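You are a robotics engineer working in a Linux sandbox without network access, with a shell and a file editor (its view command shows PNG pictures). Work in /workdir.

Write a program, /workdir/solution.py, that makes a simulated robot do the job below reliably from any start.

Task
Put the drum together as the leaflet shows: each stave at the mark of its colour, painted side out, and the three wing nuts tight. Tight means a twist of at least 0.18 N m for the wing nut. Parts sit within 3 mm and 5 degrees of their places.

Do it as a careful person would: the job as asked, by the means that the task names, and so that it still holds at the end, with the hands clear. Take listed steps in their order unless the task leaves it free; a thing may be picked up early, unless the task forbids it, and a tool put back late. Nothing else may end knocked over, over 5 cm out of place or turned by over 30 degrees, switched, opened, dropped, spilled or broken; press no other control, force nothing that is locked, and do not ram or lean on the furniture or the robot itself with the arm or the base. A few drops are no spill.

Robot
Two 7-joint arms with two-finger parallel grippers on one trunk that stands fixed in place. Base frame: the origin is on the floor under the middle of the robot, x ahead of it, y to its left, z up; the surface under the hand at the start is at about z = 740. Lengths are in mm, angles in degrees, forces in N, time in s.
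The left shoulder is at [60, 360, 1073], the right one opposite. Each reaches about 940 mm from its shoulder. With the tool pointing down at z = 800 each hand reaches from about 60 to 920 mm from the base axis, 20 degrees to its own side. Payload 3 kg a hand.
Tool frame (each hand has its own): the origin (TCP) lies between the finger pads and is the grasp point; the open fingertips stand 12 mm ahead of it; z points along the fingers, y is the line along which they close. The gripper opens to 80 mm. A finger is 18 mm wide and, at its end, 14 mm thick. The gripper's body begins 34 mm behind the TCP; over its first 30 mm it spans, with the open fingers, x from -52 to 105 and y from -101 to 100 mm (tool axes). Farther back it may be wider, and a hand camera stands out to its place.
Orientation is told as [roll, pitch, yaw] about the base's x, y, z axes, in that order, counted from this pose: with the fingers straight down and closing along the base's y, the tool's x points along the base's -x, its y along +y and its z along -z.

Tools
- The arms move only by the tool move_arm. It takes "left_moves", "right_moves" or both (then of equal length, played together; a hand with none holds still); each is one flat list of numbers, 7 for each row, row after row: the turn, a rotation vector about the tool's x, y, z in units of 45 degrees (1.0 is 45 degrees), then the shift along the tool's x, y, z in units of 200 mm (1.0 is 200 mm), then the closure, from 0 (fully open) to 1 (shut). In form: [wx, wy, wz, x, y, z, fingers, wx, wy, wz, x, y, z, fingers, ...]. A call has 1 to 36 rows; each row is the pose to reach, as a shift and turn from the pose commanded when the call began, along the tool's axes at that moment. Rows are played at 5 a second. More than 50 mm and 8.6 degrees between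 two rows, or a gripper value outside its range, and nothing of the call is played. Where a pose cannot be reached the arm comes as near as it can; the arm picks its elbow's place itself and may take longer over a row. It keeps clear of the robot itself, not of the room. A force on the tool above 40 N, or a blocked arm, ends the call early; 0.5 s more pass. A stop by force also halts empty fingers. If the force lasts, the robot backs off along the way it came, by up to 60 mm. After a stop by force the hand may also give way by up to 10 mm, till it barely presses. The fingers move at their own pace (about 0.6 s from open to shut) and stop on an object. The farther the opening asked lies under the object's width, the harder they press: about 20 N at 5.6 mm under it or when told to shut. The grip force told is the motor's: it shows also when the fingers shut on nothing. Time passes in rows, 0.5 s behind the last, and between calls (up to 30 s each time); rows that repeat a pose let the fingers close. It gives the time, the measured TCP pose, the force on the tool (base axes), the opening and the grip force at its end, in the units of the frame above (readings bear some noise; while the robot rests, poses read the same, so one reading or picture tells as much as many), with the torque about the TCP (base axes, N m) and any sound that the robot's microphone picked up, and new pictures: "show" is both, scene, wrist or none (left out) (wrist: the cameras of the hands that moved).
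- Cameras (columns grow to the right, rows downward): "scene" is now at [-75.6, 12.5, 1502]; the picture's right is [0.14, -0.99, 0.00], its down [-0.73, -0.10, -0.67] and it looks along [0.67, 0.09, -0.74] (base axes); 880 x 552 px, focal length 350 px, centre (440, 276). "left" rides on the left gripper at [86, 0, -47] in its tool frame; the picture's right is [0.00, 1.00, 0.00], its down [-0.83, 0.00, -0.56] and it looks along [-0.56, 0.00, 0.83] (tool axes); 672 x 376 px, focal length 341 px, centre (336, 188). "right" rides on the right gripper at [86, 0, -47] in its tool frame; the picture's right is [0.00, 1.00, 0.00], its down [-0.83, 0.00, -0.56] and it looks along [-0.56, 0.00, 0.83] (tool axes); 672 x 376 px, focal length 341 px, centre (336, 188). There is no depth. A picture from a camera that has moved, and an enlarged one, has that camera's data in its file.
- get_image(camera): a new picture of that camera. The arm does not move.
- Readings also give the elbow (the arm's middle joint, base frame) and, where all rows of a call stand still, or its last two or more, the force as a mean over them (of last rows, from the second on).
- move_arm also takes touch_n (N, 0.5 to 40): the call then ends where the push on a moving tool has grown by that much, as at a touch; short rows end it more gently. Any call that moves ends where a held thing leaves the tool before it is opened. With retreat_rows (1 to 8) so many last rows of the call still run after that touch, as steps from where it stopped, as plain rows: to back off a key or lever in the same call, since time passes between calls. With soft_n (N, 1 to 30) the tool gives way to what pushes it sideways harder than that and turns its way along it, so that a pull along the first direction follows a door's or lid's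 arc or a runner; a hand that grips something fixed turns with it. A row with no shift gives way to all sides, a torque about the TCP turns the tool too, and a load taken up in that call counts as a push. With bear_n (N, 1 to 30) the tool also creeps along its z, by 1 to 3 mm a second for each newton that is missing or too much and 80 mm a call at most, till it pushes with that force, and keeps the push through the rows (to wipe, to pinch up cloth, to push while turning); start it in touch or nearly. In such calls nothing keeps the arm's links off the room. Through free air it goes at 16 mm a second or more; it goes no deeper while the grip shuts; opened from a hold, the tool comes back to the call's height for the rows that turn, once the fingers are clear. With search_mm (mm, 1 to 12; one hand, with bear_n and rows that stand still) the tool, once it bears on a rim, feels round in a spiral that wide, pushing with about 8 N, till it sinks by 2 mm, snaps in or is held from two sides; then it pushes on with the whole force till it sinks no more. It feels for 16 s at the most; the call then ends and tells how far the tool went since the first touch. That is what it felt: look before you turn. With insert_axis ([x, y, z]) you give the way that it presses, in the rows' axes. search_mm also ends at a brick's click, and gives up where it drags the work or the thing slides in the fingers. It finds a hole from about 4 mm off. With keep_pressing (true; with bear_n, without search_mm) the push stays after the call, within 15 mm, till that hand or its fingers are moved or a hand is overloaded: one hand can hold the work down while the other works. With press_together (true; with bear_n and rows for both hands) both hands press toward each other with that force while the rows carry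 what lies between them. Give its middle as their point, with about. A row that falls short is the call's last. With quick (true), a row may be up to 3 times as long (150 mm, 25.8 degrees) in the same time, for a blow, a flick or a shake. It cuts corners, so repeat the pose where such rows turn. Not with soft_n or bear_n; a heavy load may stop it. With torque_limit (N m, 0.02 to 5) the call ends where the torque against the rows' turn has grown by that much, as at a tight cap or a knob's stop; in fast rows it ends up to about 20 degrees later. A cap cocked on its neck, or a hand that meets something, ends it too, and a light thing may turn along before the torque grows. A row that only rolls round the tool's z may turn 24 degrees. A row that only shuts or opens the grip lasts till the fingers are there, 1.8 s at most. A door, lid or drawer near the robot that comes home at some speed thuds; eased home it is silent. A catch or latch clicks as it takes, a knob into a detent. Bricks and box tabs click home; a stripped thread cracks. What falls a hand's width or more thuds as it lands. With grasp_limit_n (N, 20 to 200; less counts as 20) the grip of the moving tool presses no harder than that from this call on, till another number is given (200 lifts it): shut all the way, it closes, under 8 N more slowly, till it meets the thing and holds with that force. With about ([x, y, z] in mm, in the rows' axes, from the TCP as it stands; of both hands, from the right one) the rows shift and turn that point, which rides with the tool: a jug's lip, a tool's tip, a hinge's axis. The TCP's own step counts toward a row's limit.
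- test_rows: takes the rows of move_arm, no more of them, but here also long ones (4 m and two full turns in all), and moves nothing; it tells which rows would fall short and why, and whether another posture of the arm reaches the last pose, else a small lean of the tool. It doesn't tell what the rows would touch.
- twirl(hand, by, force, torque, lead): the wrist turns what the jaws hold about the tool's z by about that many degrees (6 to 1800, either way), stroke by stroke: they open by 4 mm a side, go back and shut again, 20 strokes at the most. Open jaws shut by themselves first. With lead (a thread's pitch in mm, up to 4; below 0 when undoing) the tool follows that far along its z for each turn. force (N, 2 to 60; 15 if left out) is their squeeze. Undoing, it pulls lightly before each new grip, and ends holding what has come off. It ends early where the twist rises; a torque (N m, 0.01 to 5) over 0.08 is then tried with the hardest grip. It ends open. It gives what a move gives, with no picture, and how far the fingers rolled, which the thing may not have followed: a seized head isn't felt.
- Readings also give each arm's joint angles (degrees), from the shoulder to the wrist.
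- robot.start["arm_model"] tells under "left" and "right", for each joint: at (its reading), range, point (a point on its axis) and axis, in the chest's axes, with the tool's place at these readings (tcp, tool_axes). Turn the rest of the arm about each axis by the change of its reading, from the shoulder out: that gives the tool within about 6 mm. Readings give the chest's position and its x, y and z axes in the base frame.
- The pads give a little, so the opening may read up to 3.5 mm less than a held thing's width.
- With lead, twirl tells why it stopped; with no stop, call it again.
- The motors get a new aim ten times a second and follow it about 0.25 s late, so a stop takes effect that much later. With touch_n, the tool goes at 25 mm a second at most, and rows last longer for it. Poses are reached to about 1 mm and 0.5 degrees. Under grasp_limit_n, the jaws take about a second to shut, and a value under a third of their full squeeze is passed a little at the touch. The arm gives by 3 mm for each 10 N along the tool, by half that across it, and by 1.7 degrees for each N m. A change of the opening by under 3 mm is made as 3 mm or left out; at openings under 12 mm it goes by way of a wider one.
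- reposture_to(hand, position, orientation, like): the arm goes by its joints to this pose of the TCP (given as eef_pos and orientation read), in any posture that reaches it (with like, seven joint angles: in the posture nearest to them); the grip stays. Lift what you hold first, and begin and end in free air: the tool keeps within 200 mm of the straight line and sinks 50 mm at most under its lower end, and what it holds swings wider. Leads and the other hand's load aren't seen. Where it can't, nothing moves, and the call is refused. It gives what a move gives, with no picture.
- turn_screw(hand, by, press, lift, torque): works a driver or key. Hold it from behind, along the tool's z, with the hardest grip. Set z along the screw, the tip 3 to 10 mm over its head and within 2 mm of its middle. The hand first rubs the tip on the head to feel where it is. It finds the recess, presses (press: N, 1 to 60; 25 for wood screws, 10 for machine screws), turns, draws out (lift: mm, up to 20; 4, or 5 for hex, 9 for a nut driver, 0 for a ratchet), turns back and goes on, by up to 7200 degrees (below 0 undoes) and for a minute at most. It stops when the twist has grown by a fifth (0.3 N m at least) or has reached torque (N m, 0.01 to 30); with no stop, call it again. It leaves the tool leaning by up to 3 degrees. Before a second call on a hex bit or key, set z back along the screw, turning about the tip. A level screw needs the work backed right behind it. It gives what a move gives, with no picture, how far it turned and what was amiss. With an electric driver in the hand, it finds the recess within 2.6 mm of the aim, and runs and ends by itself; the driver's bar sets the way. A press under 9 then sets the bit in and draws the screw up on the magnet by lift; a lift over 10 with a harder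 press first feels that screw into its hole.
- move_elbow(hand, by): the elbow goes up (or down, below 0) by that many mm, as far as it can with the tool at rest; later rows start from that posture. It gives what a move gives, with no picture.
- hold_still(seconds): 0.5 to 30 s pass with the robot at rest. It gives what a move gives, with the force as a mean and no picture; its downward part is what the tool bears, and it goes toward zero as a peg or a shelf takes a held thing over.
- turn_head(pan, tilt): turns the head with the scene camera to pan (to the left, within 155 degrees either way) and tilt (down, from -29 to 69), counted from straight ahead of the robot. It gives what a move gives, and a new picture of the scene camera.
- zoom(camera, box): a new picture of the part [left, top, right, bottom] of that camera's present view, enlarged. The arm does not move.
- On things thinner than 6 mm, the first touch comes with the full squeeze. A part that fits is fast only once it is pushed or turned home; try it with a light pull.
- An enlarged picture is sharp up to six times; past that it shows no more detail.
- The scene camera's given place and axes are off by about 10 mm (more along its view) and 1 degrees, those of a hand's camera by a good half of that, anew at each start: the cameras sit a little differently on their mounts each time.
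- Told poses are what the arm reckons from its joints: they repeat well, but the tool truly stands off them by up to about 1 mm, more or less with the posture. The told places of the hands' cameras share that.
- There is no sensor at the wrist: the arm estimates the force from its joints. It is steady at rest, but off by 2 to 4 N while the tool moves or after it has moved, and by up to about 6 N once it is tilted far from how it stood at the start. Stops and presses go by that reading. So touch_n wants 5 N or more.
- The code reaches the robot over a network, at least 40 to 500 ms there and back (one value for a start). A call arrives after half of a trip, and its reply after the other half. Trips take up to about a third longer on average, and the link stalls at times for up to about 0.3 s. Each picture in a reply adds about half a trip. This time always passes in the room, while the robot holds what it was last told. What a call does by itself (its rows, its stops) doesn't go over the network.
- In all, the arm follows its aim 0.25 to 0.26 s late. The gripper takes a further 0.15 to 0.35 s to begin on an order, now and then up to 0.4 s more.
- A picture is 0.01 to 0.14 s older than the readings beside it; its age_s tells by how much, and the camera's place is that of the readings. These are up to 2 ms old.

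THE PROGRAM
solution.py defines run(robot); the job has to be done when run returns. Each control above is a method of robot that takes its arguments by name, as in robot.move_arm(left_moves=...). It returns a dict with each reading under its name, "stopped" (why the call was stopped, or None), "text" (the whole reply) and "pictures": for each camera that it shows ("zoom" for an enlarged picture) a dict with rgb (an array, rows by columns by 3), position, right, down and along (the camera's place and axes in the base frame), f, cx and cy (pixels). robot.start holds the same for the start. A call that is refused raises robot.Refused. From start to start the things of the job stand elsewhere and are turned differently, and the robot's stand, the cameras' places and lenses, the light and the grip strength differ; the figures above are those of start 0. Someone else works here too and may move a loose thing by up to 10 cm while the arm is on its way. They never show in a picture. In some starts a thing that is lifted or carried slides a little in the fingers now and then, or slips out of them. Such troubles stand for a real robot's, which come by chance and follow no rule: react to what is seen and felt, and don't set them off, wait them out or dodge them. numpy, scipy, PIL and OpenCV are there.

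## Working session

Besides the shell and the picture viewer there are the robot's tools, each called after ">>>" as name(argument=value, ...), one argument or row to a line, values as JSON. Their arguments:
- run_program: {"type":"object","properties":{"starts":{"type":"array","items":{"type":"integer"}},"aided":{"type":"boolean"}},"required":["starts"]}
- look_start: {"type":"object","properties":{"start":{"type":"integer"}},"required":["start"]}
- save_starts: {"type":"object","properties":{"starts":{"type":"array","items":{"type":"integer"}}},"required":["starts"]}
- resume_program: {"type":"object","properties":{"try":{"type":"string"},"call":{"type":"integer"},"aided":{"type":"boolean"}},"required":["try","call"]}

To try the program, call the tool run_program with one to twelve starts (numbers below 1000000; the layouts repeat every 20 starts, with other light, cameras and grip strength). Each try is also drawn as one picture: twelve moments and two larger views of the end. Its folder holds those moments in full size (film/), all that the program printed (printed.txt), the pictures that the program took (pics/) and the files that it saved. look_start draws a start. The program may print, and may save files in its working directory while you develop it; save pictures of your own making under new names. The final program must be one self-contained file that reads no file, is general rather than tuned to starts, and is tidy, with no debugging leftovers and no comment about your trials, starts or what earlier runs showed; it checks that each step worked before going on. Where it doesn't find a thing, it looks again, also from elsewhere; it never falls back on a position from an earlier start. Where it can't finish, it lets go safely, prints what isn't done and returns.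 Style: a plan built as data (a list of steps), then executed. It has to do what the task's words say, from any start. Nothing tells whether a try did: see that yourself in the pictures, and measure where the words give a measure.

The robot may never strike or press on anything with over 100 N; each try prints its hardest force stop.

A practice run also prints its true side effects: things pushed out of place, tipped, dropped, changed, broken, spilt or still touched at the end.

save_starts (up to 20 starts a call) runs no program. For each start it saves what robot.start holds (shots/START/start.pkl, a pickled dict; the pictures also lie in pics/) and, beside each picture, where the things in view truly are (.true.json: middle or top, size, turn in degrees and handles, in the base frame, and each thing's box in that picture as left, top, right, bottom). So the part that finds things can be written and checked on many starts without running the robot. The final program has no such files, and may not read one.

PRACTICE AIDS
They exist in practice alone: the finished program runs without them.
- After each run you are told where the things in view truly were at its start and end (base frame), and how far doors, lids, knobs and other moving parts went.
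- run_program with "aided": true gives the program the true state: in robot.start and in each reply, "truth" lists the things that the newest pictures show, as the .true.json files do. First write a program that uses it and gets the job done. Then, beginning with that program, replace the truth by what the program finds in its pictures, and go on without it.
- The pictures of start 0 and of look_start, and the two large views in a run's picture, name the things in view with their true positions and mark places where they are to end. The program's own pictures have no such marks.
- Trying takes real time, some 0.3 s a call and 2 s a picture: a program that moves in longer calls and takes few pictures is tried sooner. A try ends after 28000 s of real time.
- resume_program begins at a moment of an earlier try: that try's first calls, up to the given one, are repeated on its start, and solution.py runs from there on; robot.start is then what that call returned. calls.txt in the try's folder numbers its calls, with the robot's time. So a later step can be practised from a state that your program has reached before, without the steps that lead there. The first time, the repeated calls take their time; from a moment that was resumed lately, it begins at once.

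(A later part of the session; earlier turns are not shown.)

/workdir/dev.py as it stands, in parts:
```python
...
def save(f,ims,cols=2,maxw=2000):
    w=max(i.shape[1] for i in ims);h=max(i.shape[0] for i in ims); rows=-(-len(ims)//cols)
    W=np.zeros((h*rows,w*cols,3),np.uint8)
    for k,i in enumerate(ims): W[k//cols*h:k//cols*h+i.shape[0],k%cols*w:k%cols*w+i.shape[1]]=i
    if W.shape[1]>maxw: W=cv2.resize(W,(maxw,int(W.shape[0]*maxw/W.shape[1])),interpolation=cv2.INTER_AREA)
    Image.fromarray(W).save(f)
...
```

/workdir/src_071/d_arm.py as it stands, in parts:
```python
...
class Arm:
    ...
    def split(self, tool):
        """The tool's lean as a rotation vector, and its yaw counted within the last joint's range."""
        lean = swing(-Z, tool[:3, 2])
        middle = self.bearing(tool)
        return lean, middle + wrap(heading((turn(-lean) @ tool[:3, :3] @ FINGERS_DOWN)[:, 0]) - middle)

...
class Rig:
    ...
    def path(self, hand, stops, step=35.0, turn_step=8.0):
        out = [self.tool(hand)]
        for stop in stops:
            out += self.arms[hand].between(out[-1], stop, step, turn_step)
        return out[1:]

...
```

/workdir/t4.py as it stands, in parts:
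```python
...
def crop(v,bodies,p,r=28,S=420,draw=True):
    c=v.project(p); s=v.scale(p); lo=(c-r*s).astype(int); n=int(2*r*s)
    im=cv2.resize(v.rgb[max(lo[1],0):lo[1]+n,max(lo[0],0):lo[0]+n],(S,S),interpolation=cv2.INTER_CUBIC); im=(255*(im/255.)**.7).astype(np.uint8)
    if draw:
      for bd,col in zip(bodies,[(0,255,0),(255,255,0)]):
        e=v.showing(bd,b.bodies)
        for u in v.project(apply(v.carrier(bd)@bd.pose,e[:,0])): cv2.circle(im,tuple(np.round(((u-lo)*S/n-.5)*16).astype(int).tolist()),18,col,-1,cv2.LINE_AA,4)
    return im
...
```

>>> run_program(
  starts=[180,181,182,183,184],
)

```text
start 180: the program ran to its end; ended at 1881 s after 1017 calls; force stops 0; side effects: none; picture: runs/072_start180/film.png
truly, at the start (base frame, mm): drum base middle [644.0, 5.0, 840.0], turned -90.0 degrees; red stave middle [709.0, 332.0, 814.0], turned -89.0 degrees; white stave middle [757.0, 255.0, 814.0], turned -89.0 degrees; blue stave middle [805.0, 179.0, 814.0], turned -89.0 degrees; red stave middle [759.0, 177.0, 814.0], turned -89.0 degrees; white stave middle [801.0, 335.0, 814.0], turned -89.0 degrees; blue stave middle [711.0, 254.0, 814.0], turned -89.0 degrees; red stave middle [803.0, 257.0, 814.0], turned -89.0 degrees; white stave middle [713.0, 176.0, 814.0], turned -89.0 degrees; blue stave middle [755.0, 333.0, 814.0], turned -89.0 degrees; bearing ring middle [538.0, -213.0, 750.0], turned -95.0 degrees; drum head middle [754.0, -229.0, 751.0], turned -95.0 degrees; tension hoop middle [544.0, 267.0, 748.0], turned -60.0 degrees; buffer middle [421.0, -178.0, 746.0], turned -21.0 degrees; buffer middle [482.0, 12.0, 746.0], turned -109.0 degrees; buffer middle [474.0, -97.0, 746.0], turned 31.0 degrees
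truly, at the end (base frame, mm): drum base middle [628.0, -18.0, 840.0], turned -117.0 degrees; white stave middle [552.0, -25.0, 820.0], turned -77.0 degrees; blue stave middle [577.0, -62.0, 820.0], turned -37.0 degrees; red stave middle [558.0, 18.0, 820.0], turned -117.0 degrees; blue stave middle [591.0, 48.0, 820.0], turned -157.0 degrees; red stave middle [619.0, -76.0, 820.0], turned 2.0 degrees; white stave middle [635.0, 50.0, 820.0], turned 163.0 degrees; bearing ring middle [616.0, -12.0, 889.0], turned -109.0 degrees; drum head middle [617.0, -12.0, 905.0], turned -91.0 degrees; tension hoop middle [628.0, -17.0, 911.0], turned -118.0 degrees; buffer middle [704.0, -57.0, 925.0], turned 3.0 degrees; buffer middle [533.0, -64.0, 925.0], turned 139.0 degrees; buffer middle [612.0, 88.0, 925.0], turned 93.0 degrees; wing nut middle [704.0, -57.0, 943.0], turned -20.0 degrees; wing nut middle [611.0, 87.0, 943.0], turned 78.0 degrees; wing nut middle [532.0, -65.0, 943.0], turned -87.0 degrees
The drum is put together.

start 181: the program ran to its end; ended at 1844 s after 982 calls; force stops 0; side effects: none; picture: runs/072_start181/film.png
truly, at the start (base frame, mm): drum base middle [598.0, 55.0, 840.0], turned -90.0 degrees; red stave middle [635.0, 384.0, 814.0], turned -92.0 degrees; white stave middle [678.0, 305.0, 814.0], turned -92.0 degrees; blue stave middle [721.0, 225.0, 814.0], turned -92.0 degrees; red stave middle [675.0, 227.0, 814.0], turned -92.0 degrees; white stave middle [727.0, 381.0, 814.0], turned -92.0 degrees; blue stave middle [632.0, 306.0, 814.0], turned -92.0 degrees; red stave middle [724.0, 303.0, 814.0], turned -92.0 degrees; white stave middle [629.0, 228.0, 814.0], turned -92.0 degrees; blue stave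 middle [681.0, 383.0, 814.0], turned -92.0 degrees; bearing ring middle [477.0, -169.0, 750.0], turned 93.0 degrees; drum head middle [675.0, -150.0, 751.0], turned -90.0 degrees; tension hoop middle [483.0, 324.0, 748.0], turned -90.0 degrees; buffer middle [482.0, -291.0, 746.0], turned -161.0 degrees; buffer middle [401.0, -306.0, 746.0], turned -173.0 degrees; buffer middle [523.0, -333.0, 746.0], turned 19.0 degrees
truly, at the end (base frame, mm): drum base middle [606.0, 52.0, 840.0], turned -112.0 degrees; white stave middle [532.0, 38.0, 820.0], turned -72.0 degrees; blue stave middle [563.0, 114.0, 820.0], turned -152.0 degrees; red stave middle [602.0, -7.0, 820.0], turned 8.0 degrees; blue stave middle [559.0, 3.0, 820.0], turned -32.0 degrees; red stave middle [533.0, 82.0, 820.0], turned -113.0 degrees; bearing ring middle [593.0, 57.0, 889.0], turned 26.0 degrees; drum head middle [593.0, 56.0, 905.0], turned -97.0 degrees; tension hoop middle [606.0, 52.0, 911.0], turned -112.0 degrees; buffer middle [515.0, -3.0, 925.0], turned -153.0 degrees; buffer middle [685.0, 21.0, 925.0], turned -139.0 degrees; buffer middle [580.0, 155.0, 925.0], turned 23.0 degrees; wing nut middle [579.0, 155.0, 943.0], turned 113.0 degrees; wing nut middle [685.0, 20.0, 943.0], turned -54.0 degrees; wing nut middle [515.0, -4.0, 943.0], turned 83.0 degrees; red lunch pot middle [446.0, 670.0, 767.0], turned -90.0 degrees
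The drum is put together.

start 182: the program ran to its end; ended at 2016 s after 1002 calls; force stops 0; side effects: none; picture: runs/072_start182/film.png
truly, at the start (base frame, mm): drum base middle [644.0, 5.0, 840.0], turned -90.0 degrees; red stave middle [662.0, 340.0, 814.0], turned -88.0 degrees; white stave middle [710.0, 263.0, 814.0], turned -88.0 degrees; blue stave middle [759.0, 187.0, 814.0], turned -88.0 degrees; red stave middle [713.0, 185.0, 814.0], turned -88.0 degrees; white stave middle [754.0, 343.0, 814.0], turned -88.0 degrees; blue stave middle [664.0, 262.0, 814.0], turned -88.0 degrees; red stave middle [756.0, 265.0, 814.0], turned -88.0 degrees; white stave middle [667.0, 184.0, 814.0], turned -88.0 degrees; blue stave middle [708.0, 341.0, 814.0], turned -88.0 degrees; bearing ring middle [509.0, -199.0, 750.0], turned -92.0 degrees; drum head middle [725.0, -200.0, 751.0], turned -90.0 degrees; tension hoop middle [551.0, 268.0, 748.0], turned -65.0 degrees; buffer middle [689.0, -379.0, 746.0], turned -172.0 degrees; buffer middle [619.0, -331.0, 746.0], turned -56.0 degrees; buffer middle [459.0, 31.0, 746.0], turned 86.0 degrees
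truly, at the end (base frame, mm): drum base middle [657.0, -14.0, 840.0], turned -108.0 degrees; white stave middle [584.0, -33.0, 820.0], turned -68.0 degrees; blue stave middle [614.0, -66.0, 820.0], turned -28.0 degrees; blue stave middle [610.0, 45.0, 820.0], turned -148.0 degrees; red stave middle [583.0, 11.0, 820.0], turned -108.0 degrees; white stave middle [653.0, 54.0, 820.0], turned 171.0 degrees; bearing ring middle [645.0, -10.0, 889.0], turned -139.0 degrees; drum head middle [646.0, -10.0, 905.0], turned -80.0 degrees; tension hoop middle [657.0, -13.0, 911.0], turned -109.0 degrees; buffer middle [738.0, -40.0, 925.0], turned 127.0 degrees; buffer middle [624.0, 88.0, 925.0], turned 31.0 degrees; buffer middle [570.0, -74.0, 925.0], turned 110.0 degrees; wing nut middle [738.0, -41.0, 943.0], turned -15.0 degrees; wing nut middle [624.0, 87.0, 943.0], turned 116.0 degrees; wing nut middle [570.0, -75.0, 943.0], turned -78.0 degrees; red lunch pot middle [496.0, 620.0, 767.0], turned -90.0 degrees
the nut slipped from the fingers
The drum is put together.

start 183: the program ran to its end; ended at 1658 s after 980 calls; force stops 0; side effects: none; picture: runs/072_start183/film.png
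truly, at the start (base frame, mm): drum base middle [644.0, 5.0, 840.0], turned -90.0 degrees; red stave middle [672.0, 350.0, 814.0], turned -100.0 degrees; white stave middle [703.0, 265.0, 814.0], turned -100.0 degrees; blue stave middle [735.0, 180.0, 814.0], turned -100.0 degrees; red stave middle [690.0, 188.0, 814.0], turned -100.0 degrees; white stave middle [762.0, 334.0, 814.0], turned -100.0 degrees; blue stave middle [658.0, 273.0, 814.0], turned -100.0 degrees; red stave middle [749.0, 257.0, 814.0], turned -100.0 degrees; white stave middle [645.0, 196.0, 814.0], turned -100.0 degrees; blue stave middle [717.0, 342.0, 814.0], turned -100.0 degrees; bearing ring middle [536.0, -220.0, 750.0], turned -179.0 degrees; drum head middle [725.0, -200.0, 751.0], turned -90.0 degrees; tension hoop middle [544.0, 267.0, 748.0], turned -60.0 degrees; buffer middle [461.0, -354.0, 746.0], turned -69.0 degrees; buffer middle [419.0, -261.0, 746.0], turned -5.0 degrees; buffer middle [853.0, -296.0, 746.0], turned 162.0 degrees
truly, at the end (base frame, mm): drum base middle [671.0, 36.0, 840.0], turned -137.0 degrees; white stave middle [598.0, 54.0, 820.0], turned -97.0 degrees; blue stave middle [608.0, 11.0, 820.0], turned -58.0 degrees; red stave middle [643.0, -15.0, 820.0], turned -17.0 degrees; blue stave middle [659.0, 110.0, 820.0], turned -177.0 degrees; red stave middle [618.0, 93.0, 820.0], turned -137.0 degrees; white stave middle [701.0, 97.0, 820.0], turned 143.0 degrees; bearing ring middle [664.0, 46.0, 889.0], turned 179.0 degrees; drum head middle [664.0, 45.0, 905.0], turned -107.0 degrees; tension hoop middle [672.0, 37.0, 911.0], turned -137.0 degrees; buffer middle [730.0, -26.0, 925.0], turned 178.0 degrees; buffer middle [692.0, 141.0, 925.0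], turned -39.0 degrees; buffer middle [566.0, 25.0, 925.0], turned 164.0 degrees; wing nut middle [691.0, 140.0, 943.0], turned 58.0 degrees; wing nut middle [729.0, -27.0, 943.0], turned -106.0 degrees; wing nut middle [565.0, 24.0, 943.0], turned 73.0 degrees
the white stave slipped from the fingers
The drum is put together.

start 184: the program ran to its end; ended at 1894 s after 1159 calls; force stops 0; side effects: none; picture: runs/072_start184/film.png
truly, at the start (base frame, mm): drum base middle [576.0, 108.0, 840.0], turned 4.0 degrees; red stave middle [658.0, 425.0, 814.0], turned -86.0 degrees; white stave middle [709.0, 350.0, 814.0], turned -86.0 degrees; blue stave middle [761.0, 276.0, 814.0], turned -86.0 degrees; red stave middle [715.0, 272.0, 814.0], turned -86.0 degrees; white stave middle [750.0, 431.0, 814.0], turned -86.0 degrees; blue stave middle [664.0, 347.0, 814.0], turned -86.0 degrees; red stave middle [755.0, 353.0, 814.0], turned -86.0 degrees; white stave middle [669.0, 269.0, 814.0], turned -86.0 degrees; blue stave middle [704.0, 428.0, 814.0], turned -86.0 degrees; bearing ring middle [513.0, -131.0, 750.0], turned -82.0 degrees; drum head middle [709.0, -111.0, 751.0], turned -93.0 degrees; tension hoop middle [508.0, 364.0, 748.0], turned 5.0 degrees; buffer middle [483.0, -259.0, 746.0], turned -51.0 degrees; buffer middle [527.0, -274.0, 746.0], turned -11.0 degrees; buffer middle [597.0, -264.0, 746.0], turned 176.0 degrees
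truly, at the end (base frame, mm): drum base middle [578.0, 105.0, 840.0], turned -28.0 degrees; red stave middle [538.0, 148.0, 820.0], turned -148.0 degrees; white stave middle [511.0, 114.0, 820.0], turned -109.0 degrees; white stave middle [585.0, 30.0, 820.0], turned 12.0 degrees; blue stave middle [512.0, 70.0, 820.0], turned -68.0 degrees; red stave middle [542.0, 37.0, 820.0], turned -28.0 degrees; bearing ring middle [571.0, 93.0, 889.0], turned -112.0 degrees; drum head middle [572.0, 93.0, 905.0], turned -138.0 degrees; tension hoop middle [577.0, 105.0, 911.0], turned -28.0 degrees; buffer middle [618.0, 181.0, 925.0], turned 10.0 degrees; buffer middle [472.0, 91.0, 925.0], turned 26.0 degrees; buffer middle [623.0, 9.0, 925.0], turned -145.0 degrees; wing nut middle [619.0, 181.0, 943.0], turned -90.0 degrees; wing nut middle [624.0, 9.0, 943.0], turned 76.0 degrees; wing nut middle [473.0, 90.0, 943.0], turned 77.0 degrees; red lunch pot middle [496.0, 720.0, 767.0], turned -90.0 degrees
the white stave slipped from the fingers
The drum is put together.
```

View /workdir/runs/072_start183/film.png

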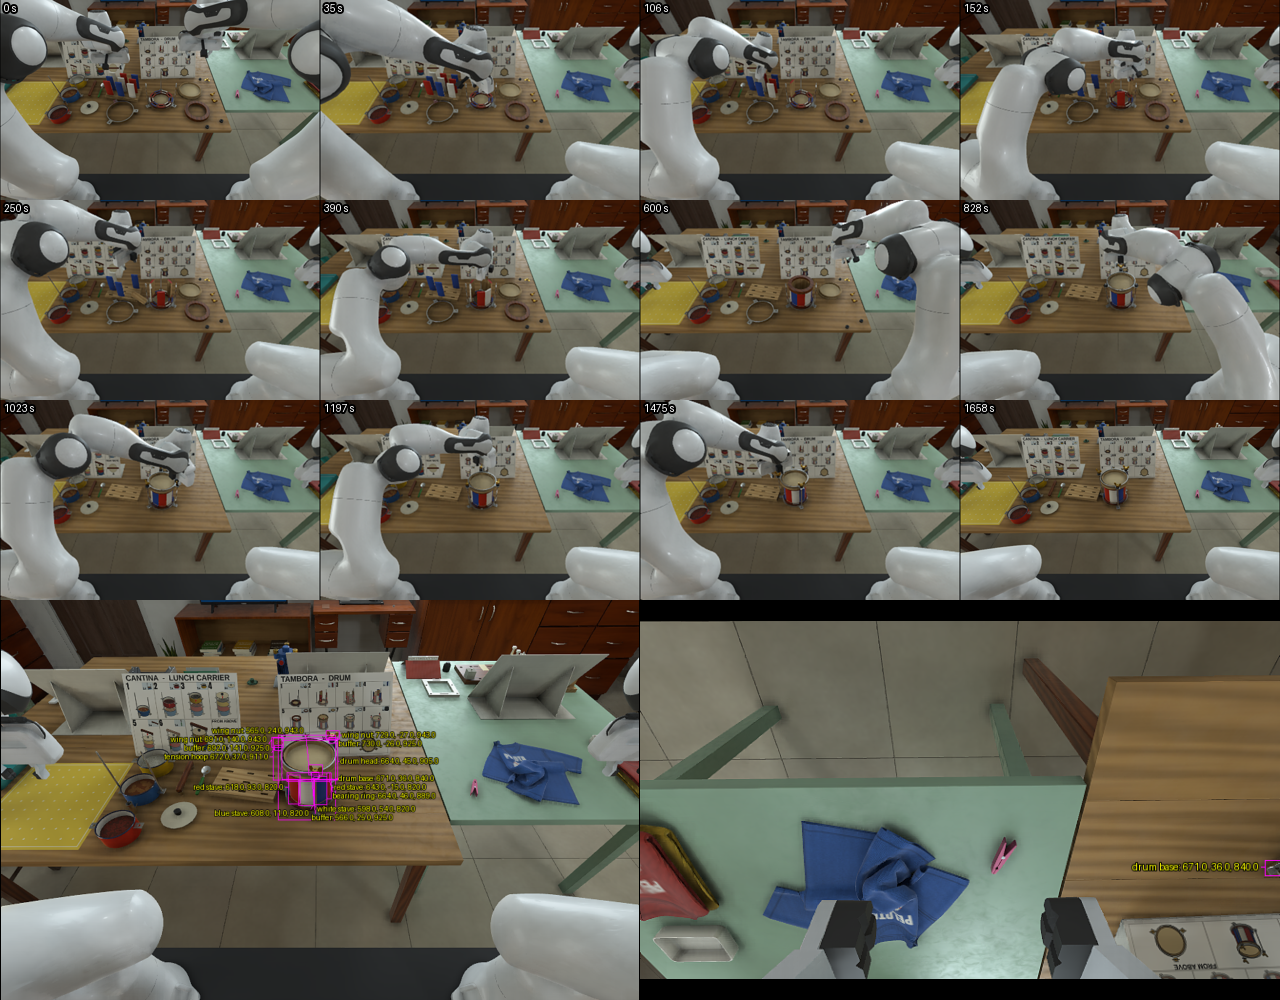

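```bash
cd /workdir && cp -r src src_072 && cp solution.py solution_072.py && ls runs/072_start183 runs/072_start183/film && tail -5 runs/072_start183/calls.txt | cut -c1-250
```

```text
runs/072_start183:
calls.txt
film
film.png
pics
printed.txt
solution.py

runs/072_start183/film:
00_0s.png
01_35s.png
02_106s.png
03_152s.png
04_250s.png
05_390s.png
06_600s.png
07_828s.png
08_1023s.png
09_1197s.png
10_1475s.png
11_1658s.png
976 1647.4 s move_arm
977 1647.4 s zoom
978 1650.8 s move_arm
979 1653.6 s move_arm
980 1657.8 s move_arm
```

>>> run_program(
  starts=[185,186,187,188,189],
)

```text
start 185: the program ran to its end; ended at 2060 s after 1022 calls; force stops 0; side effects: none; picture: runs/073_start185/film.png
truly, at the start (base frame, mm): drum base middle [644.0, 5.0, 840.0], turned -90.0 degrees; red stave middle [714.0, 356.0, 814.0], turned -87.0 degrees; white stave middle [764.0, 281.0, 814.0], turned -87.0 degrees; blue stave middle [815.0, 205.0, 814.0], turned -87.0 degrees; red stave middle [769.0, 203.0, 814.0], turned -87.0 degrees; white stave middle [806.0, 361.0, 814.0], turned -87.0 degrees; blue stave middle [718.0, 278.0, 814.0], turned -87.0 degrees; red stave middle [810.0, 283.0, 814.0], turned -87.0 degrees; white stave middle [723.0, 200.0, 814.0], turned -87.0 degrees; blue stave middle [760.0, 359.0, 814.0], turned -87.0 degrees; bearing ring middle [525.0, -210.0, 750.0], turned -90.0 degrees; drum head middle [712.0, -200.0, 751.0], turned 1.0 degrees; tension hoop middle [544.0, 267.0, 748.0], turned -60.0 degrees; buffer middle [506.0, -331.0, 746.0], turned 77.0 degrees; buffer middle [583.0, -321.0, 746.0], turned -165.0 degrees; buffer middle [571.0, -361.0, 746.0], turned -162.0 degrees
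truly, at the end (base frame, mm): drum base middle [634.0, -6.0, 840.0], turned -110.0 degrees; white stave middle [561.0, -24.0, 820.0], turned -69.0 degrees; blue stave middle [589.0, -58.0, 820.0], turned -29.0 degrees; red stave middle [560.0, 20.0, 820.0], turned -110.0 degrees; blue stave middle [589.0, 54.0, 820.0], turned -149.0 degrees; red stave middle [633.0, -65.0, 820.0], turned 11.0 degrees; white stave middle [632.0, 62.0, 820.0], turned 170.0 degrees; bearing ring middle [622.0, -1.0, 889.0], turned -156.0 degrees; drum head middle [622.0, -1.0, 905.0], turned -5.0 degrees; tension hoop middle [633.0, -5.0, 911.0], turned -110.0 degrees; buffer middle [714.0, -34.0, 925.0], turned 40.0 degrees; buffer middle [604.0, 97.0, 925.0], turned 121.0 degrees; buffer middle [545.0, -64.0, 925.0], turned -128.0 degrees; wing nut middle [714.0, -35.0, 943.0], turned -42.0 degrees; wing nut middle [604.0, 96.0, 943.0], turned 85.0 degrees; wing nut middle [546.0, -65.0, 943.0], turned 100.0 degrees
The drum is put together.

start 186: the program ran to its end; ended at 2046 s after 1175 calls; force stops 0; side effects: none; picture: runs/073_start186/film.png
truly, at the start (base frame, mm): drum base middle [594.0, 155.0, 840.0], turned -90.0 degrees; red stave middle [630.0, 484.0, 814.0], turned -99.0 degrees; white stave middle [663.0, 400.0, 814.0], turned -99.0 degrees; blue stave middle [695.0, 316.0, 814.0], turned -99.0 degrees; red stave middle [650.0, 323.0, 814.0], turned -99.0 degrees; white stave middle [721.0, 470.0, 814.0], turned -99.0 degrees; blue stave middle [617.0, 407.0, 814.0], turned -99.0 degrees; red stave middle [708.0, 393.0, 814.0], turned -99.0 degrees; white stave middle [605.0, 331.0, 814.0], turned -99.0 degrees; blue stave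 middle [675.0, 477.0, 814.0], turned -99.0 degrees; bearing ring middle [481.0, -42.0, 750.0], turned -91.0 degrees; drum head middle [675.0, -50.0, 751.0], turned -90.0 degrees; tension hoop middle [494.0, 416.0, 748.0], turned -60.0 degrees; buffer middle [368.0, -99.0, 746.0], turned -19.0 degrees; buffer middle [529.0, -175.0, 746.0], turned -11.0 degrees; buffer middle [485.0, -177.0, 746.0], turned 71.0 degrees
truly, at the end (base frame, mm): drum base middle [601.0, 180.0, 840.0], turned -126.0 degrees; white stave middle [526.0, 183.0, 820.0], turned -86.0 degrees; blue stave middle [574.0, 251.0, 820.0], turned -166.0 degrees; red stave middle [584.0, 124.0, 820.0], turned -5.0 degrees; blue stave middle [544.0, 143.0, 820.0], turned -45.0 degrees; red stave middle [538.0, 226.0, 820.0], turned -125.0 degrees; white stave middle [618.0, 246.0, 820.0], turned 154.0 degrees; bearing ring middle [591.0, 188.0, 889.0], turned -157.0 degrees; drum head middle [593.0, 188.0, 905.0], turned -171.0 degrees; tension hoop middle [579.0, 184.0, 911.0], turned 114.0 degrees; buffer middle [671.0, 132.0, 925.0], turned -29.0 degrees; buffer middle [500.0, 148.0, 925.0], turned -7.0 degrees; buffer middle [601.0, 288.0, 925.0], turned 122.0 degrees; wing nut middle [671.0, 131.0, 943.0], turned 7.0 degrees; wing nut middle [600.0, 287.0, 943.0], turned 43.0 degrees; wing nut middle [500.0, 147.0, 943.0], turned 36.0 degrees
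the hoop does not go in
The drum is put together.

start 187: the program ran to its end; ended at 1674 s after 894 calls; force stops 0; side effects: none; picture: runs/073_start187/film.png
truly, at the start (base frame, mm): drum base middle [634.0, 9.0, 840.0], turned -88.0 degrees; red stave middle [688.0, 351.0, 814.0], turned -84.0 degrees; white stave middle [742.0, 279.0, 814.0], turned -84.0 degrees; blue stave middle [797.0, 206.0, 814.0], turned -84.0 degrees; red stave middle [751.0, 201.0, 814.0], turned -84.0 degrees; white stave middle [779.0, 361.0, 814.0], turned -84.0 degrees; blue stave middle [696.0, 273.0, 814.0], turned -84.0 degrees; red stave middle [788.0, 284.0, 814.0], turned -84.0 degrees; white stave middle [705.0, 196.0, 814.0], turned -84.0 degrees; blue stave middle [733.0, 356.0, 814.0], turned -84.0 degrees; bearing ring middle [528.0, -200.0, 750.0], turned 174.0 degrees; drum head middle [723.0, -208.0, 751.0], turned -91.0 degrees; tension hoop middle [537.0, 289.0, 748.0], turned -93.0 degrees; buffer middle [702.0, -336.0, 746.0], turned 180.0 degrees; buffer middle [762.0, -326.0, 746.0], turned 159.0 degrees; buffer middle [455.0, -342.0, 746.0], turned -172.0 degrees
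truly, at the end (base frame, mm): drum base middle [657.0, 40.0, 840.0], turned -130.0 degrees; white stave middle [582.0, 49.0, 820.0], turned -89.0 degrees; blue stave middle [598.0, 7.0, 820.0], turned -49.0 degrees; red stave middle [597.0, 90.0, 820.0], turned -129.0 degrees; blue stave middle [635.0, 112.0, 820.0], turned -169.0 degrees; red stave middle [635.0, -14.0, 820.0], turned -10.0 degrees; white stave middle [678.0, 105.0, 820.0], turned 151.0 degrees; bearing ring middle [647.0, 49.0, 889.0], turned 163.0 degrees; drum head middle [648.0, 48.0, 905.0], turned -86.0 degrees; tension hoop middle [657.0, 41.0, 911.0], turned -130.0 degrees; buffer middle [554.0, 15.0, 925.0], turned 163.0 degrees; buffer middle [664.0, 147.0, 925.0], turned -131.0 degrees; buffer middle [723.0, -14.0, 925.0], turned 108.0 degrees; wing nut middle [723.0, -14.0, 943.0], turned -85.0 degrees; wing nut middle [663.0, 146.0, 943.0], turned 66.0 degrees; wing nut middle [554.0, 14.0, 943.0], turned 80.0 degrees
The drum is put together.

start 188: the program ran to its end; ended at 1744 s after 1043 calls; force stops 0; side effects: none; picture: runs/073_start188/film.png
truly, at the start (base frame, mm): drum base middle [644.0, 5.0, 840.0], turned -90.0 degrees; red stave middle [693.0, 340.0, 814.0], turned -97.0 degrees; white stave middle [729.0, 257.0, 814.0], turned -97.0 degrees; blue stave middle [764.0, 174.0, 814.0], turned -97.0 degrees; red stave middle [718.0, 180.0, 814.0], turned -97.0 degrees; white stave middle [784.0, 328.0, 814.0], turned -97.0 degrees; blue stave middle [683.0, 263.0, 814.0], turned -97.0 degrees; red stave middle [774.0, 251.0, 814.0], turned -97.0 degrees; white stave middle [673.0, 186.0, 814.0], turned -97.0 degrees; blue stave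 middle [739.0, 334.0, 814.0], turned -97.0 degrees; bearing ring middle [535.0, -199.0, 750.0], turned -85.0 degrees; drum head middle [725.0, -200.0, 751.0], turned -90.0 degrees; tension hoop middle [544.0, 267.0, 748.0], turned -60.0 degrees; buffer middle [537.0, -321.0, 746.0], turned -121.0 degrees; buffer middle [483.0, -360.0, 746.0], turned -167.0 degrees; buffer middle [696.0, -384.0, 746.0], turned 42.0 degrees
truly, at the end (base frame, mm): drum base middle [641.0, -4.0, 840.0], turned -103.0 degrees; red stave middle [672.0, 47.0, 820.0], turned 138.0 degrees; white stave middle [570.0, -30.0, 820.0], turned -63.0 degrees; blue stave middle [603.0, -60.0, 820.0], turned -22.0 degrees; red stave middle [647.0, -62.0, 820.0], turned 18.0 degrees; blue stave middle [590.0, 51.0, 820.0], turned -143.0 degrees; red stave middle [565.0, 14.0, 820.0], turned -103.0 degrees; white stave middle [632.0, 64.0, 820.0], turned 177.0 degrees; bearing ring middle [629.0, -1.0, 889.0], turned -143.0 degrees; drum head middle [630.0, -1.0, 905.0], turned -87.0 degrees; tension hoop middle [641.0, -3.0, 911.0], turned -103.0 degrees; buffer middle [600.0, 95.0, 925.0], turned -81.0 degrees; buffer middle [724.0, -22.0, 925.0], turned -133.0 degrees; buffer middle [560.0, -72.0, 925.0], turned 86.0 degrees; wing nut middle [560.0, -73.0, 943.0], turned 107.0 degrees; wing nut middle [724.0, -23.0, 943.0], turned -82.0 degrees
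The drum is put together.

start 189: the program ran to its end; ended at 2059 s after 1084 calls; force stops 0; side effects: none; picture: runs/073_start189/film.png
truly, at the start (base frame, mm): drum base middle [583.0, 109.0, 840.0], turned -92.0 degrees; red stave middle [645.0, 437.0, 814.0], turned -98.0 degrees; white stave middle [680.0, 353.0, 814.0], turned -98.0 degrees; blue stave middle [715.0, 270.0, 814.0], turned -98.0 degrees; red stave middle [669.0, 276.0, 814.0], turned -98.0 degrees; white stave middle [736.0, 424.0, 814.0], turned -98.0 degrees; blue stave middle [634.0, 360.0, 814.0], turned -98.0 degrees; red stave middle [726.0, 347.0, 814.0], turned -98.0 degrees; white stave middle [624.0, 282.0, 814.0], turned -98.0 degrees; blue stave middle [691.0, 431.0, 814.0], turned -98.0 degrees; bearing ring middle [457.0, -108.0, 750.0], turned -98.0 degrees; drum head middle [675.0, -100.0, 751.0], turned -90.0 degrees; tension hoop middle [494.0, 366.0, 748.0], turned -60.0 degrees; buffer middle [535.0, -236.0, 746.0], turned -28.0 degrees; buffer middle [736.0, -260.0, 746.0], turned -64.0 degrees; buffer middle [466.0, -258.0, 746.0], turned 75.0 degrees
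truly, at the end (base frame, mm): drum base middle [583.0, 96.0, 840.0], turned -106.0 degrees; white stave middle [511.0, 74.0, 820.0], turned -67.0 degrees; blue stave middle [534.0, 153.0, 820.0], turned -146.0 degrees; red stave middle [585.0, 37.0, 820.0], turned 14.0 degrees; blue stave middle [541.0, 42.0, 820.0], turned -26.0 degrees; red stave middle [508.0, 118.0, 820.0], turned -107.0 degrees; white stave middle [577.0, 163.0, 820.0], turned 174.0 degrees; bearing ring middle [571.0, 99.0, 889.0], turned -161.0 degrees; drum head middle [570.0, 100.0, 905.0], turned -88.0 degrees; tension hoop middle [581.0, 97.0, 911.0], turned -107.0 degrees; buffer middle [497.0, 31.0, 925.0], turned 7.0 degrees; buffer middle [547.0, 196.0, 925.0], turned 35.0 degrees; buffer middle [664.0, 72.0, 925.0], turned 90.0 degrees; wing nut middle [546.0, 196.0, 943.0], turned 104.0 degrees; wing nut middle [498.0, 31.0, 943.0], turned -76.0 degrees; wing nut middle [665.0, 72.0, 943.0], turned -38.0 degrees
The drum is put together.
```

View /workdir/runs/073_start188/film.png

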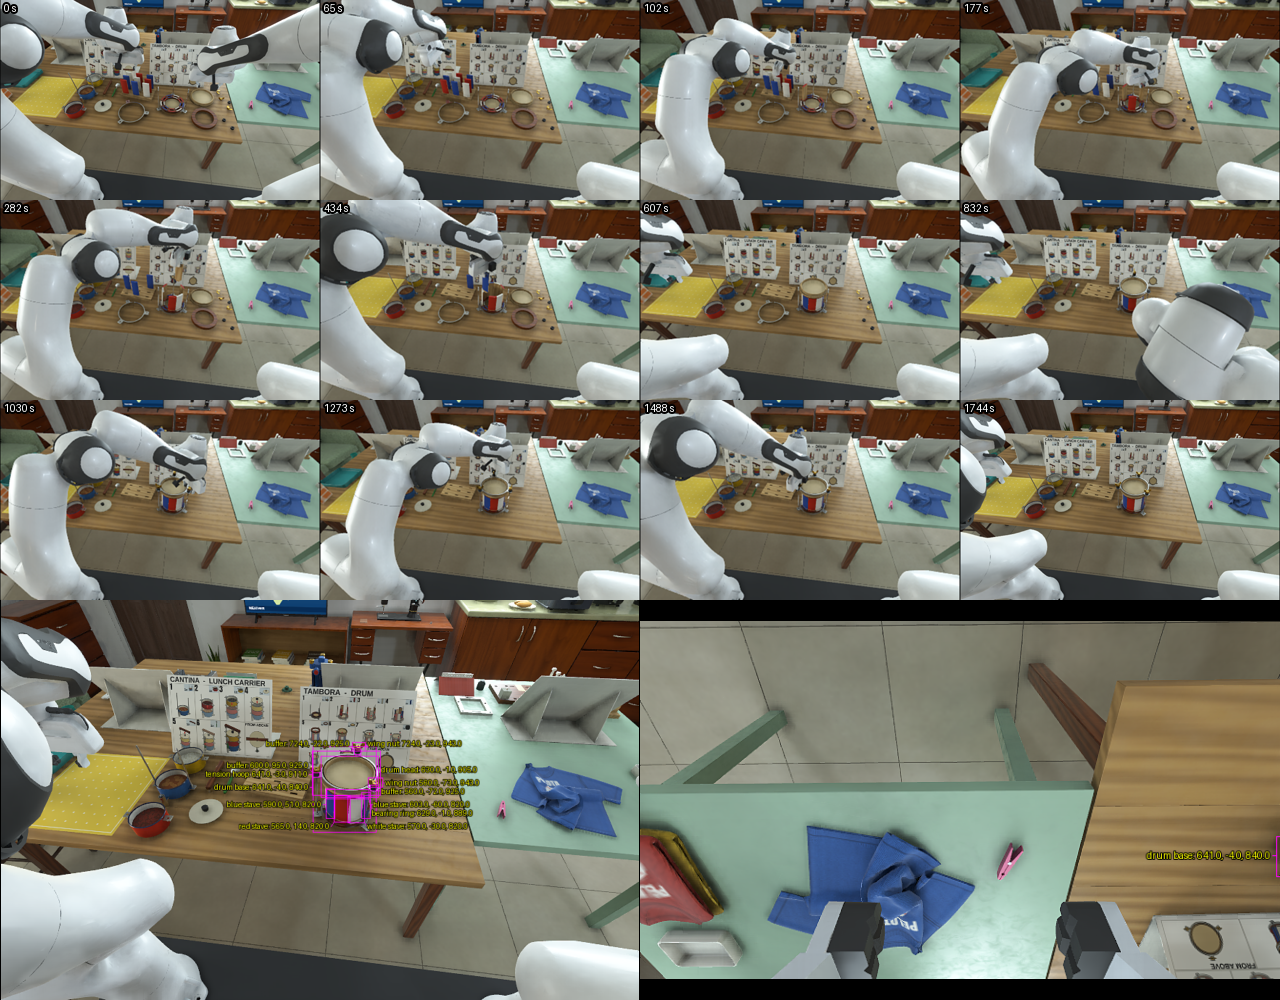

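```bash
cd /workdir && cmp solution.py solution_072.py && ls runs/073_start188/pics | tail -12; ls runs/073_start188/pics | wc -l; for d in runs/072_* runs/073_*; do echo $d $(cat $d/printed.txt | tr '\n' '|'); done; cat rp.py | head -60
```

```text
980_zoom.json
980_zoom.png
987_zoom.json
987_zoom.png
989_zoom.json
989_zoom.png
992_zoom.json
992_zoom.png
994_zoom.json
994_zoom.png
999_zoom.json
999_zoom.png
588
runs/072_start180 The drum is put together.|
runs/072_start181 The drum is put together.|
runs/072_start182 the nut slipped from the fingers|The drum is put together.|
runs/072_start183 the white stave slipped from the fingers|The drum is put together.|
runs/072_start184 the white stave slipped from the fingers|The drum is put together.|
runs/073_start185 The drum is put together.|
runs/073_start186 the hoop does not go in|The drum is put together.|
runs/073_start187 The drum is put together.|
runs/073_start188 The drum is put together.|
runs/073_start189 The drum is put together.|
"""offline replay: from rp import *; R=Replay(run); w=R.worker(step) ..."""
OFFLINE=True; STOP=99; STATE=''; PATCH=''
exec(open('/workdir/dv.py').read())
exec(open('/workdir/hooks.py').read())
import zlib
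class End(Exception): pass
class Replay:
    class Refused(Exception): pass
    def __init__(s,run):
        s.run=run if run.startswith('/') else '/workdir/runs/'+run; s.calls=[]
        with open(s.run+'/calls.pkl','rb') as f:
            s._start=pickle.load(f)
            while True:
                try: s.calls.append(pickle.load(f))
                except Exception: break
        s.files=sorted(glob.glob(s.run+'/pics/*.png')); s.crc={}; s.n=0; s.i=0
        c=s.run+'/crc.pkl'
        if os.path.exists(c): s.crc=pickle.load(open(c,'rb'))
        else:
            for f in s.files: s.crc[zlib.crc32(np.ascontiguousarray(np.array(Image.open(f).convert('RGB'))).tobytes())]=f
            pickle.dump(s.crc,open(c,'wb'))
        s.start=s.fill(s._start); s.n=s._start.get('first',0); s.calls=[('none',{},s._start)]*s.n+s.calls
    def fill(s,o):
        if isinstance(o,dict): return {k:((np.array(Image.open(s.crc[v[1]]).convert('RGB')) if v[1] in s.crc else np.zeros((552,880,3),np.uint8)) if k=='rgb' else s.fill(v)) for k,v in o.items()}
        return o
    def __getattr__(s,name):
        if name.startswith('_'): raise AttributeError(name)
        def call(**k):
            if s.n>=len(s.calls): raise End('no more calls')
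            nm,kk,r=s.calls[s.n]
            if nm!=name: raise End(f'call {s.n+1} differs: {nm} vs {name}')
            s.n+=1
            if isinstance(r,str): raise s.Refused(r)
            return s.fill(r)
        return call
    def states(s): return sorted(os.path.basename(f) for f in glob.glob(s.run+'/state_*.bin'))
    def worker(s,name):
        f=sorted(glob.glob(s.run+f'/state_{name}*.bin'))[0]; w=_undump(open(f,'rb').read(),s); s.n=int(f[-8:-4]); _replan(w); w.rig.reading=s.reading(s.n); return w
    def reading(s,n):
        while n>0 and (isinstance(s.calls[n-1][2],str) or 'left_eef_pos' not in s.calls[n-1][2]): n-=1
        return s.calls[n-1][2] if n else s.start
    def view(s,w,n):
        """the picture of call n, with the worker's mounts"""
        nm,k,r=s.calls[n-1]; w.rig.reading=s.reading(n); r=s.fill(r); cam=list(r['pictures'])[0]
        return w.rig.view(r['pictures'][cam],k['camera'] if cam=='zoom' else cam)
    def mosaic(s,w,n):
        """the overview whose first tile is call n"""
        tiles=[]; m=n
        while m<=len(s.calls) and s.calls[m-1][0]=='zoom' and abs(np.diff(s.calls[m-1][1]['box'][::2])[0]-220)<1e-6: tiles.append(s.calls[m-1]); m+=1
        ys=sorted({t[1]['box'][1] for t in tiles}); rows=[[s.fill(t[2])['pictures']['zoom'] for t in tiles if t[1]['box'][1]==y] for y in ys]
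        w.rig.reading=s.reading(n)
        return w.rig.view(dict(rows[0][0],rgb=np.vstack([np.hstack([t['rgb'] for t in r]) for r in rows])),'scene')
    def list(s,a=0,b=9999):
        print(' '.join(f"{i+1}:{c[1].get('camera','')[:1].upper() if c[0]=='get_image' else 'Z' if c[1]['camera']=='scene' else 'z'}" for i,c in enumerate(s.calls) if c[0] in('zoom','get_image') and a<=i+1<=b))
def tile(ims,cols,wh=(400,300)):
    out=[]
    for im in ims:
        k=min(wh[0]/im.shape[1],wh[1]/im.shape[0]); im=cv2.resize(im,None,fx=k,fy=k,interpolation=cv2.INTER_AREA)[:wh[1],:wh[0]]
        out.append(np.pad(im,((0,wh[1]-im.shape[0]),(0,wh[0]-im.shape[1]),(0,0))))
    out+=[0*out[0]]*(-len(out)%cols)
```

```bash
cd /workdir && cat > t90.py <<'E'
import glob,os,json,numpy as np,cv2
from PIL import Image
ims=[]
for d in sorted(glob.glob('runs/072_*')+glob.glob('runs/073_*')):
    fs=sorted(glob.glob(d+'/pics/*_zoom.png'),key=lambda f:int(os.path.basename(f).split('_')[0]))
    f=sorted(glob.glob(d+'/film/*.png'))[-1]
    im=np.array(Image.open(fs[-1]).convert('RGB'))
    k=min(400/im.shape[1],380/im.shape[0]); im=cv2.resize(im,None,fx=k,fy=k,interpolation=cv2.INTER_AREA)[:380,:400]
    im=np.ascontiguousarray(np.pad(im,((0,380-im.shape[0]),(0,400-im.shape[1]),(0,0))))
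    cv2.putText(im,d[-3:]+' '+os.path.basename(fs[-1]),(4,20),0,0.6,(255,255,0),2)
    ims.append(im); print(d,fs[-1],f,Image.open(f).size)
ims+=[0*ims[0]]*2
Image.fromarray(np.vstack([np.hstack(ims[i:i+4]) for i in (0,4,8)])).save('v/end10.png')
f=sorted(glob.glob('runs/073_start188/film/*.png'))[-1]
im=Image.open(f).convert('RGB'); s=im.size[0]/640
im.crop((int(295*s),int(130*s),int(405*s),int(240*s))).resize((880,880),Image.BICUBIC).save('v/end188.png')
E
python t90.py
```

```text
runs/072_start180 runs/072_start180/pics/1078_zoom.png runs/072_start180/film/11_1881s.png (640, 400)
runs/072_start181 runs/072_start181/pics/1040_zoom.png runs/072_start181/film/11_1844s.png (640, 400)
runs/072_start182 runs/072_start182/pics/1064_zoom.png runs/072_start182/film/11_2016s.png (640, 400)
runs/072_start183 runs/072_start183/pics/1037_zoom.png runs/072_start183/film/11_1658s.png (640, 400)
runs/072_start184 runs/072_start184/pics/1216_zoom.png runs/072_start184/film/11_1894s.png (640, 400)
runs/073_start185 runs/073_start185/pics/1084_zoom.png runs/073_start185/film/11_2060s.png (640, 400)
runs/073_start186 runs/073_start186/pics/1238_zoom.png runs/073_start186/film/11_2046s.png (640, 400)
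runs/073_start187 runs/073_start187/pics/953_zoom.png runs/073_start187/film/11_1674s.png (640, 400)
runs/073_start188 runs/073_start188/pics/1102_zoom.png runs/073_start188/film/11_1744s.png (640, 400)
runs/073_start189 runs/073_start189/pics/1144_zoom.png runs/073_start189/film/11_2059s.png (640, 400)
```

View /workdir/v/end10.png

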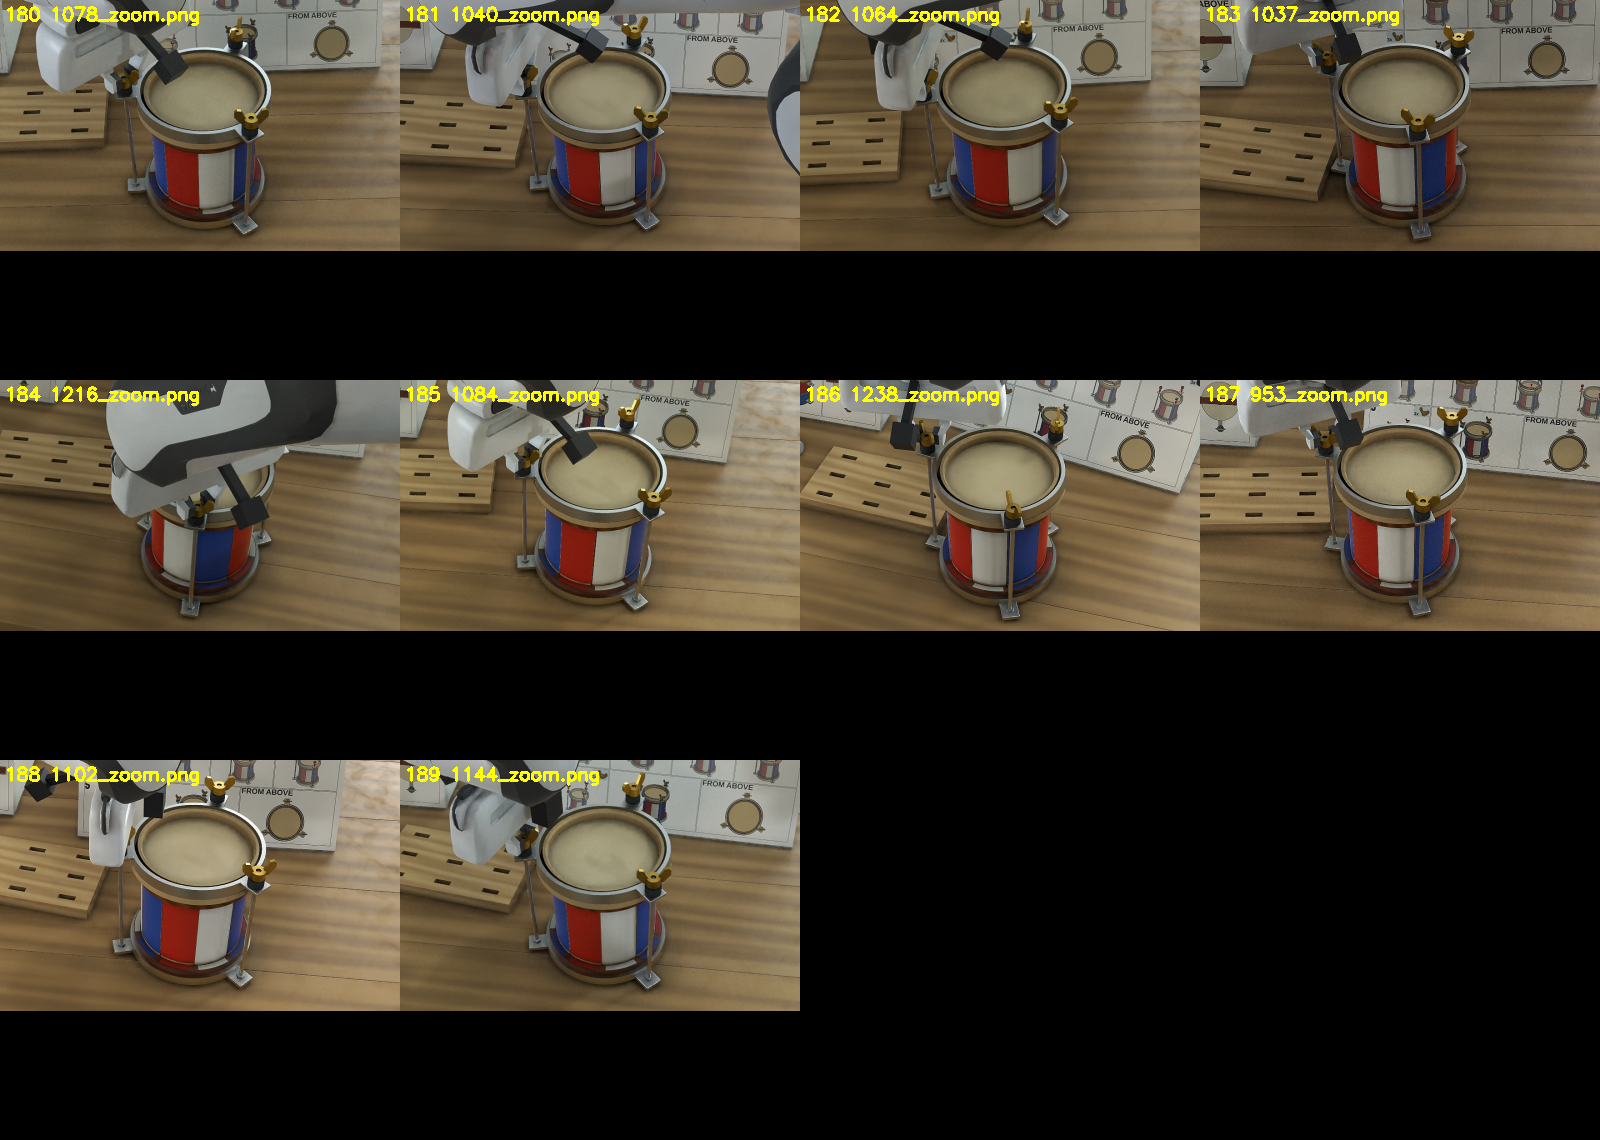

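View /workdir/v/end188.png

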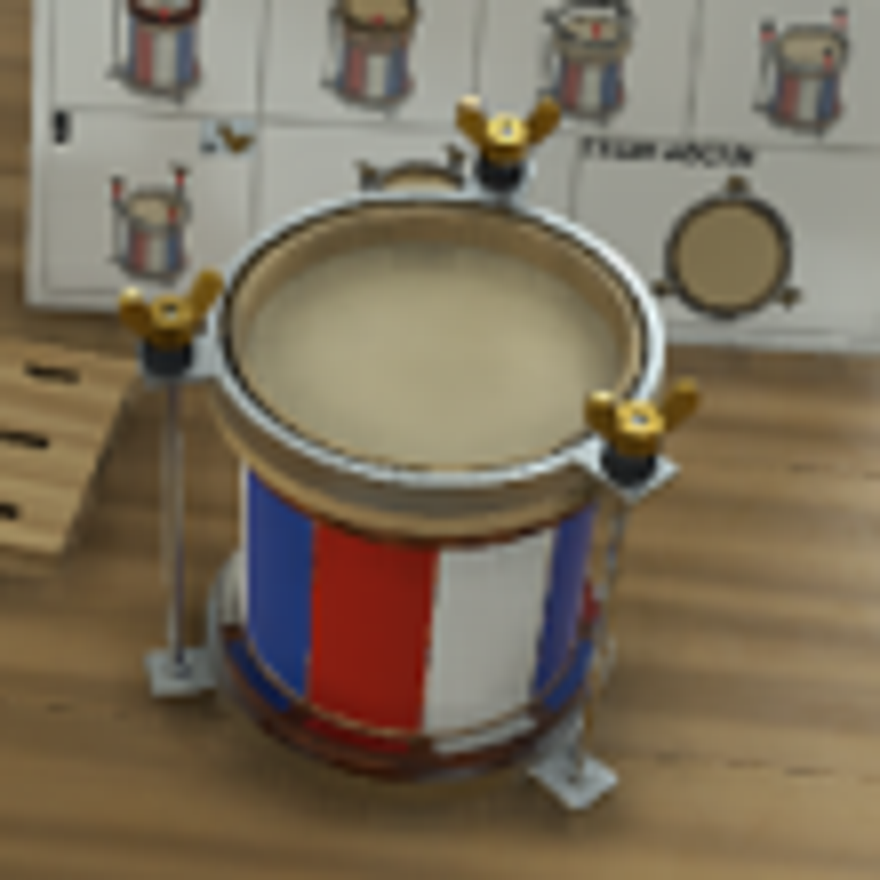

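```bash
cd /workdir && cmp solution.py runs/073_start189/solution.py && cmp solution.py runs/072_start180/solution.py && echo same-as-run; head -16 solution.py; grep -n "print(" solution.py; grep -n "#" solution.py | grep -v -- "----" | cut -c1-170 | head -20; grep -n -i -E "\b(trial|tried run|earlier run|debug|todo|hack|truth|pickle)\b|open\(" solution.py | head; awk 'length>135' solution.py | wc -l
cat > t91.py <<'E'
import glob,os,numpy as np,cv2
from PIL import Image
d='runs/073_start186'
fs=sorted(glob.glob(d+'/pics/*_zoom.png'),key=lambda f:int(os.path.basename(f).split('_')[0]))
fs=[f for f in fs if 370<int(os.path.basename(f).split('_')[0])<680]
print(len(fs)); fs=[fs[i] for i in np.linspace(0,len(fs)-1,20).astype(int)]
ims=[]
for f in fs:
    im=np.ascontiguousarray(cv2.resize(np.array(Image.open(f).convert('RGB')),(400,250),interpolation=cv2.INTER_AREA))
    cv2.putText(im,os.path.basename(f)[:-9],(4,20),0,0.6,(255,255,0),2); ims.append(im)
Image.fromarray(np.vstack([np.hstack(ims[i:i+4]) for i in range(0,20,4)])).save('v/h186.png')
E
python t91.py
```

```text
same-as-run
"""Puts the drum together: staves, bearing ring, head, hoop, buffers and wing nuts.

Every part has a model of its edges, which is fitted to the pictures of the scene camera and of
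the hands' cameras. Lengths are in mm and angles in degrees; a pose is a 4 x 4 matrix.
"""
import contextlib
import itertools

import cv2
import numpy as np
from scipy import ndimage
from scipy.optimize import least_squares
from scipy.spatial import cKDTree
from scipy.spatial.transform import Rotation

# ---------------------------------------------------------------- geometry
33:        print(trouble)
2812:        print("Nothing is done: the parts of the drum were not found.")
2818:    print("Not done: " + ", ".join(undone) if undone else "The drum is put together.")
0
40
```

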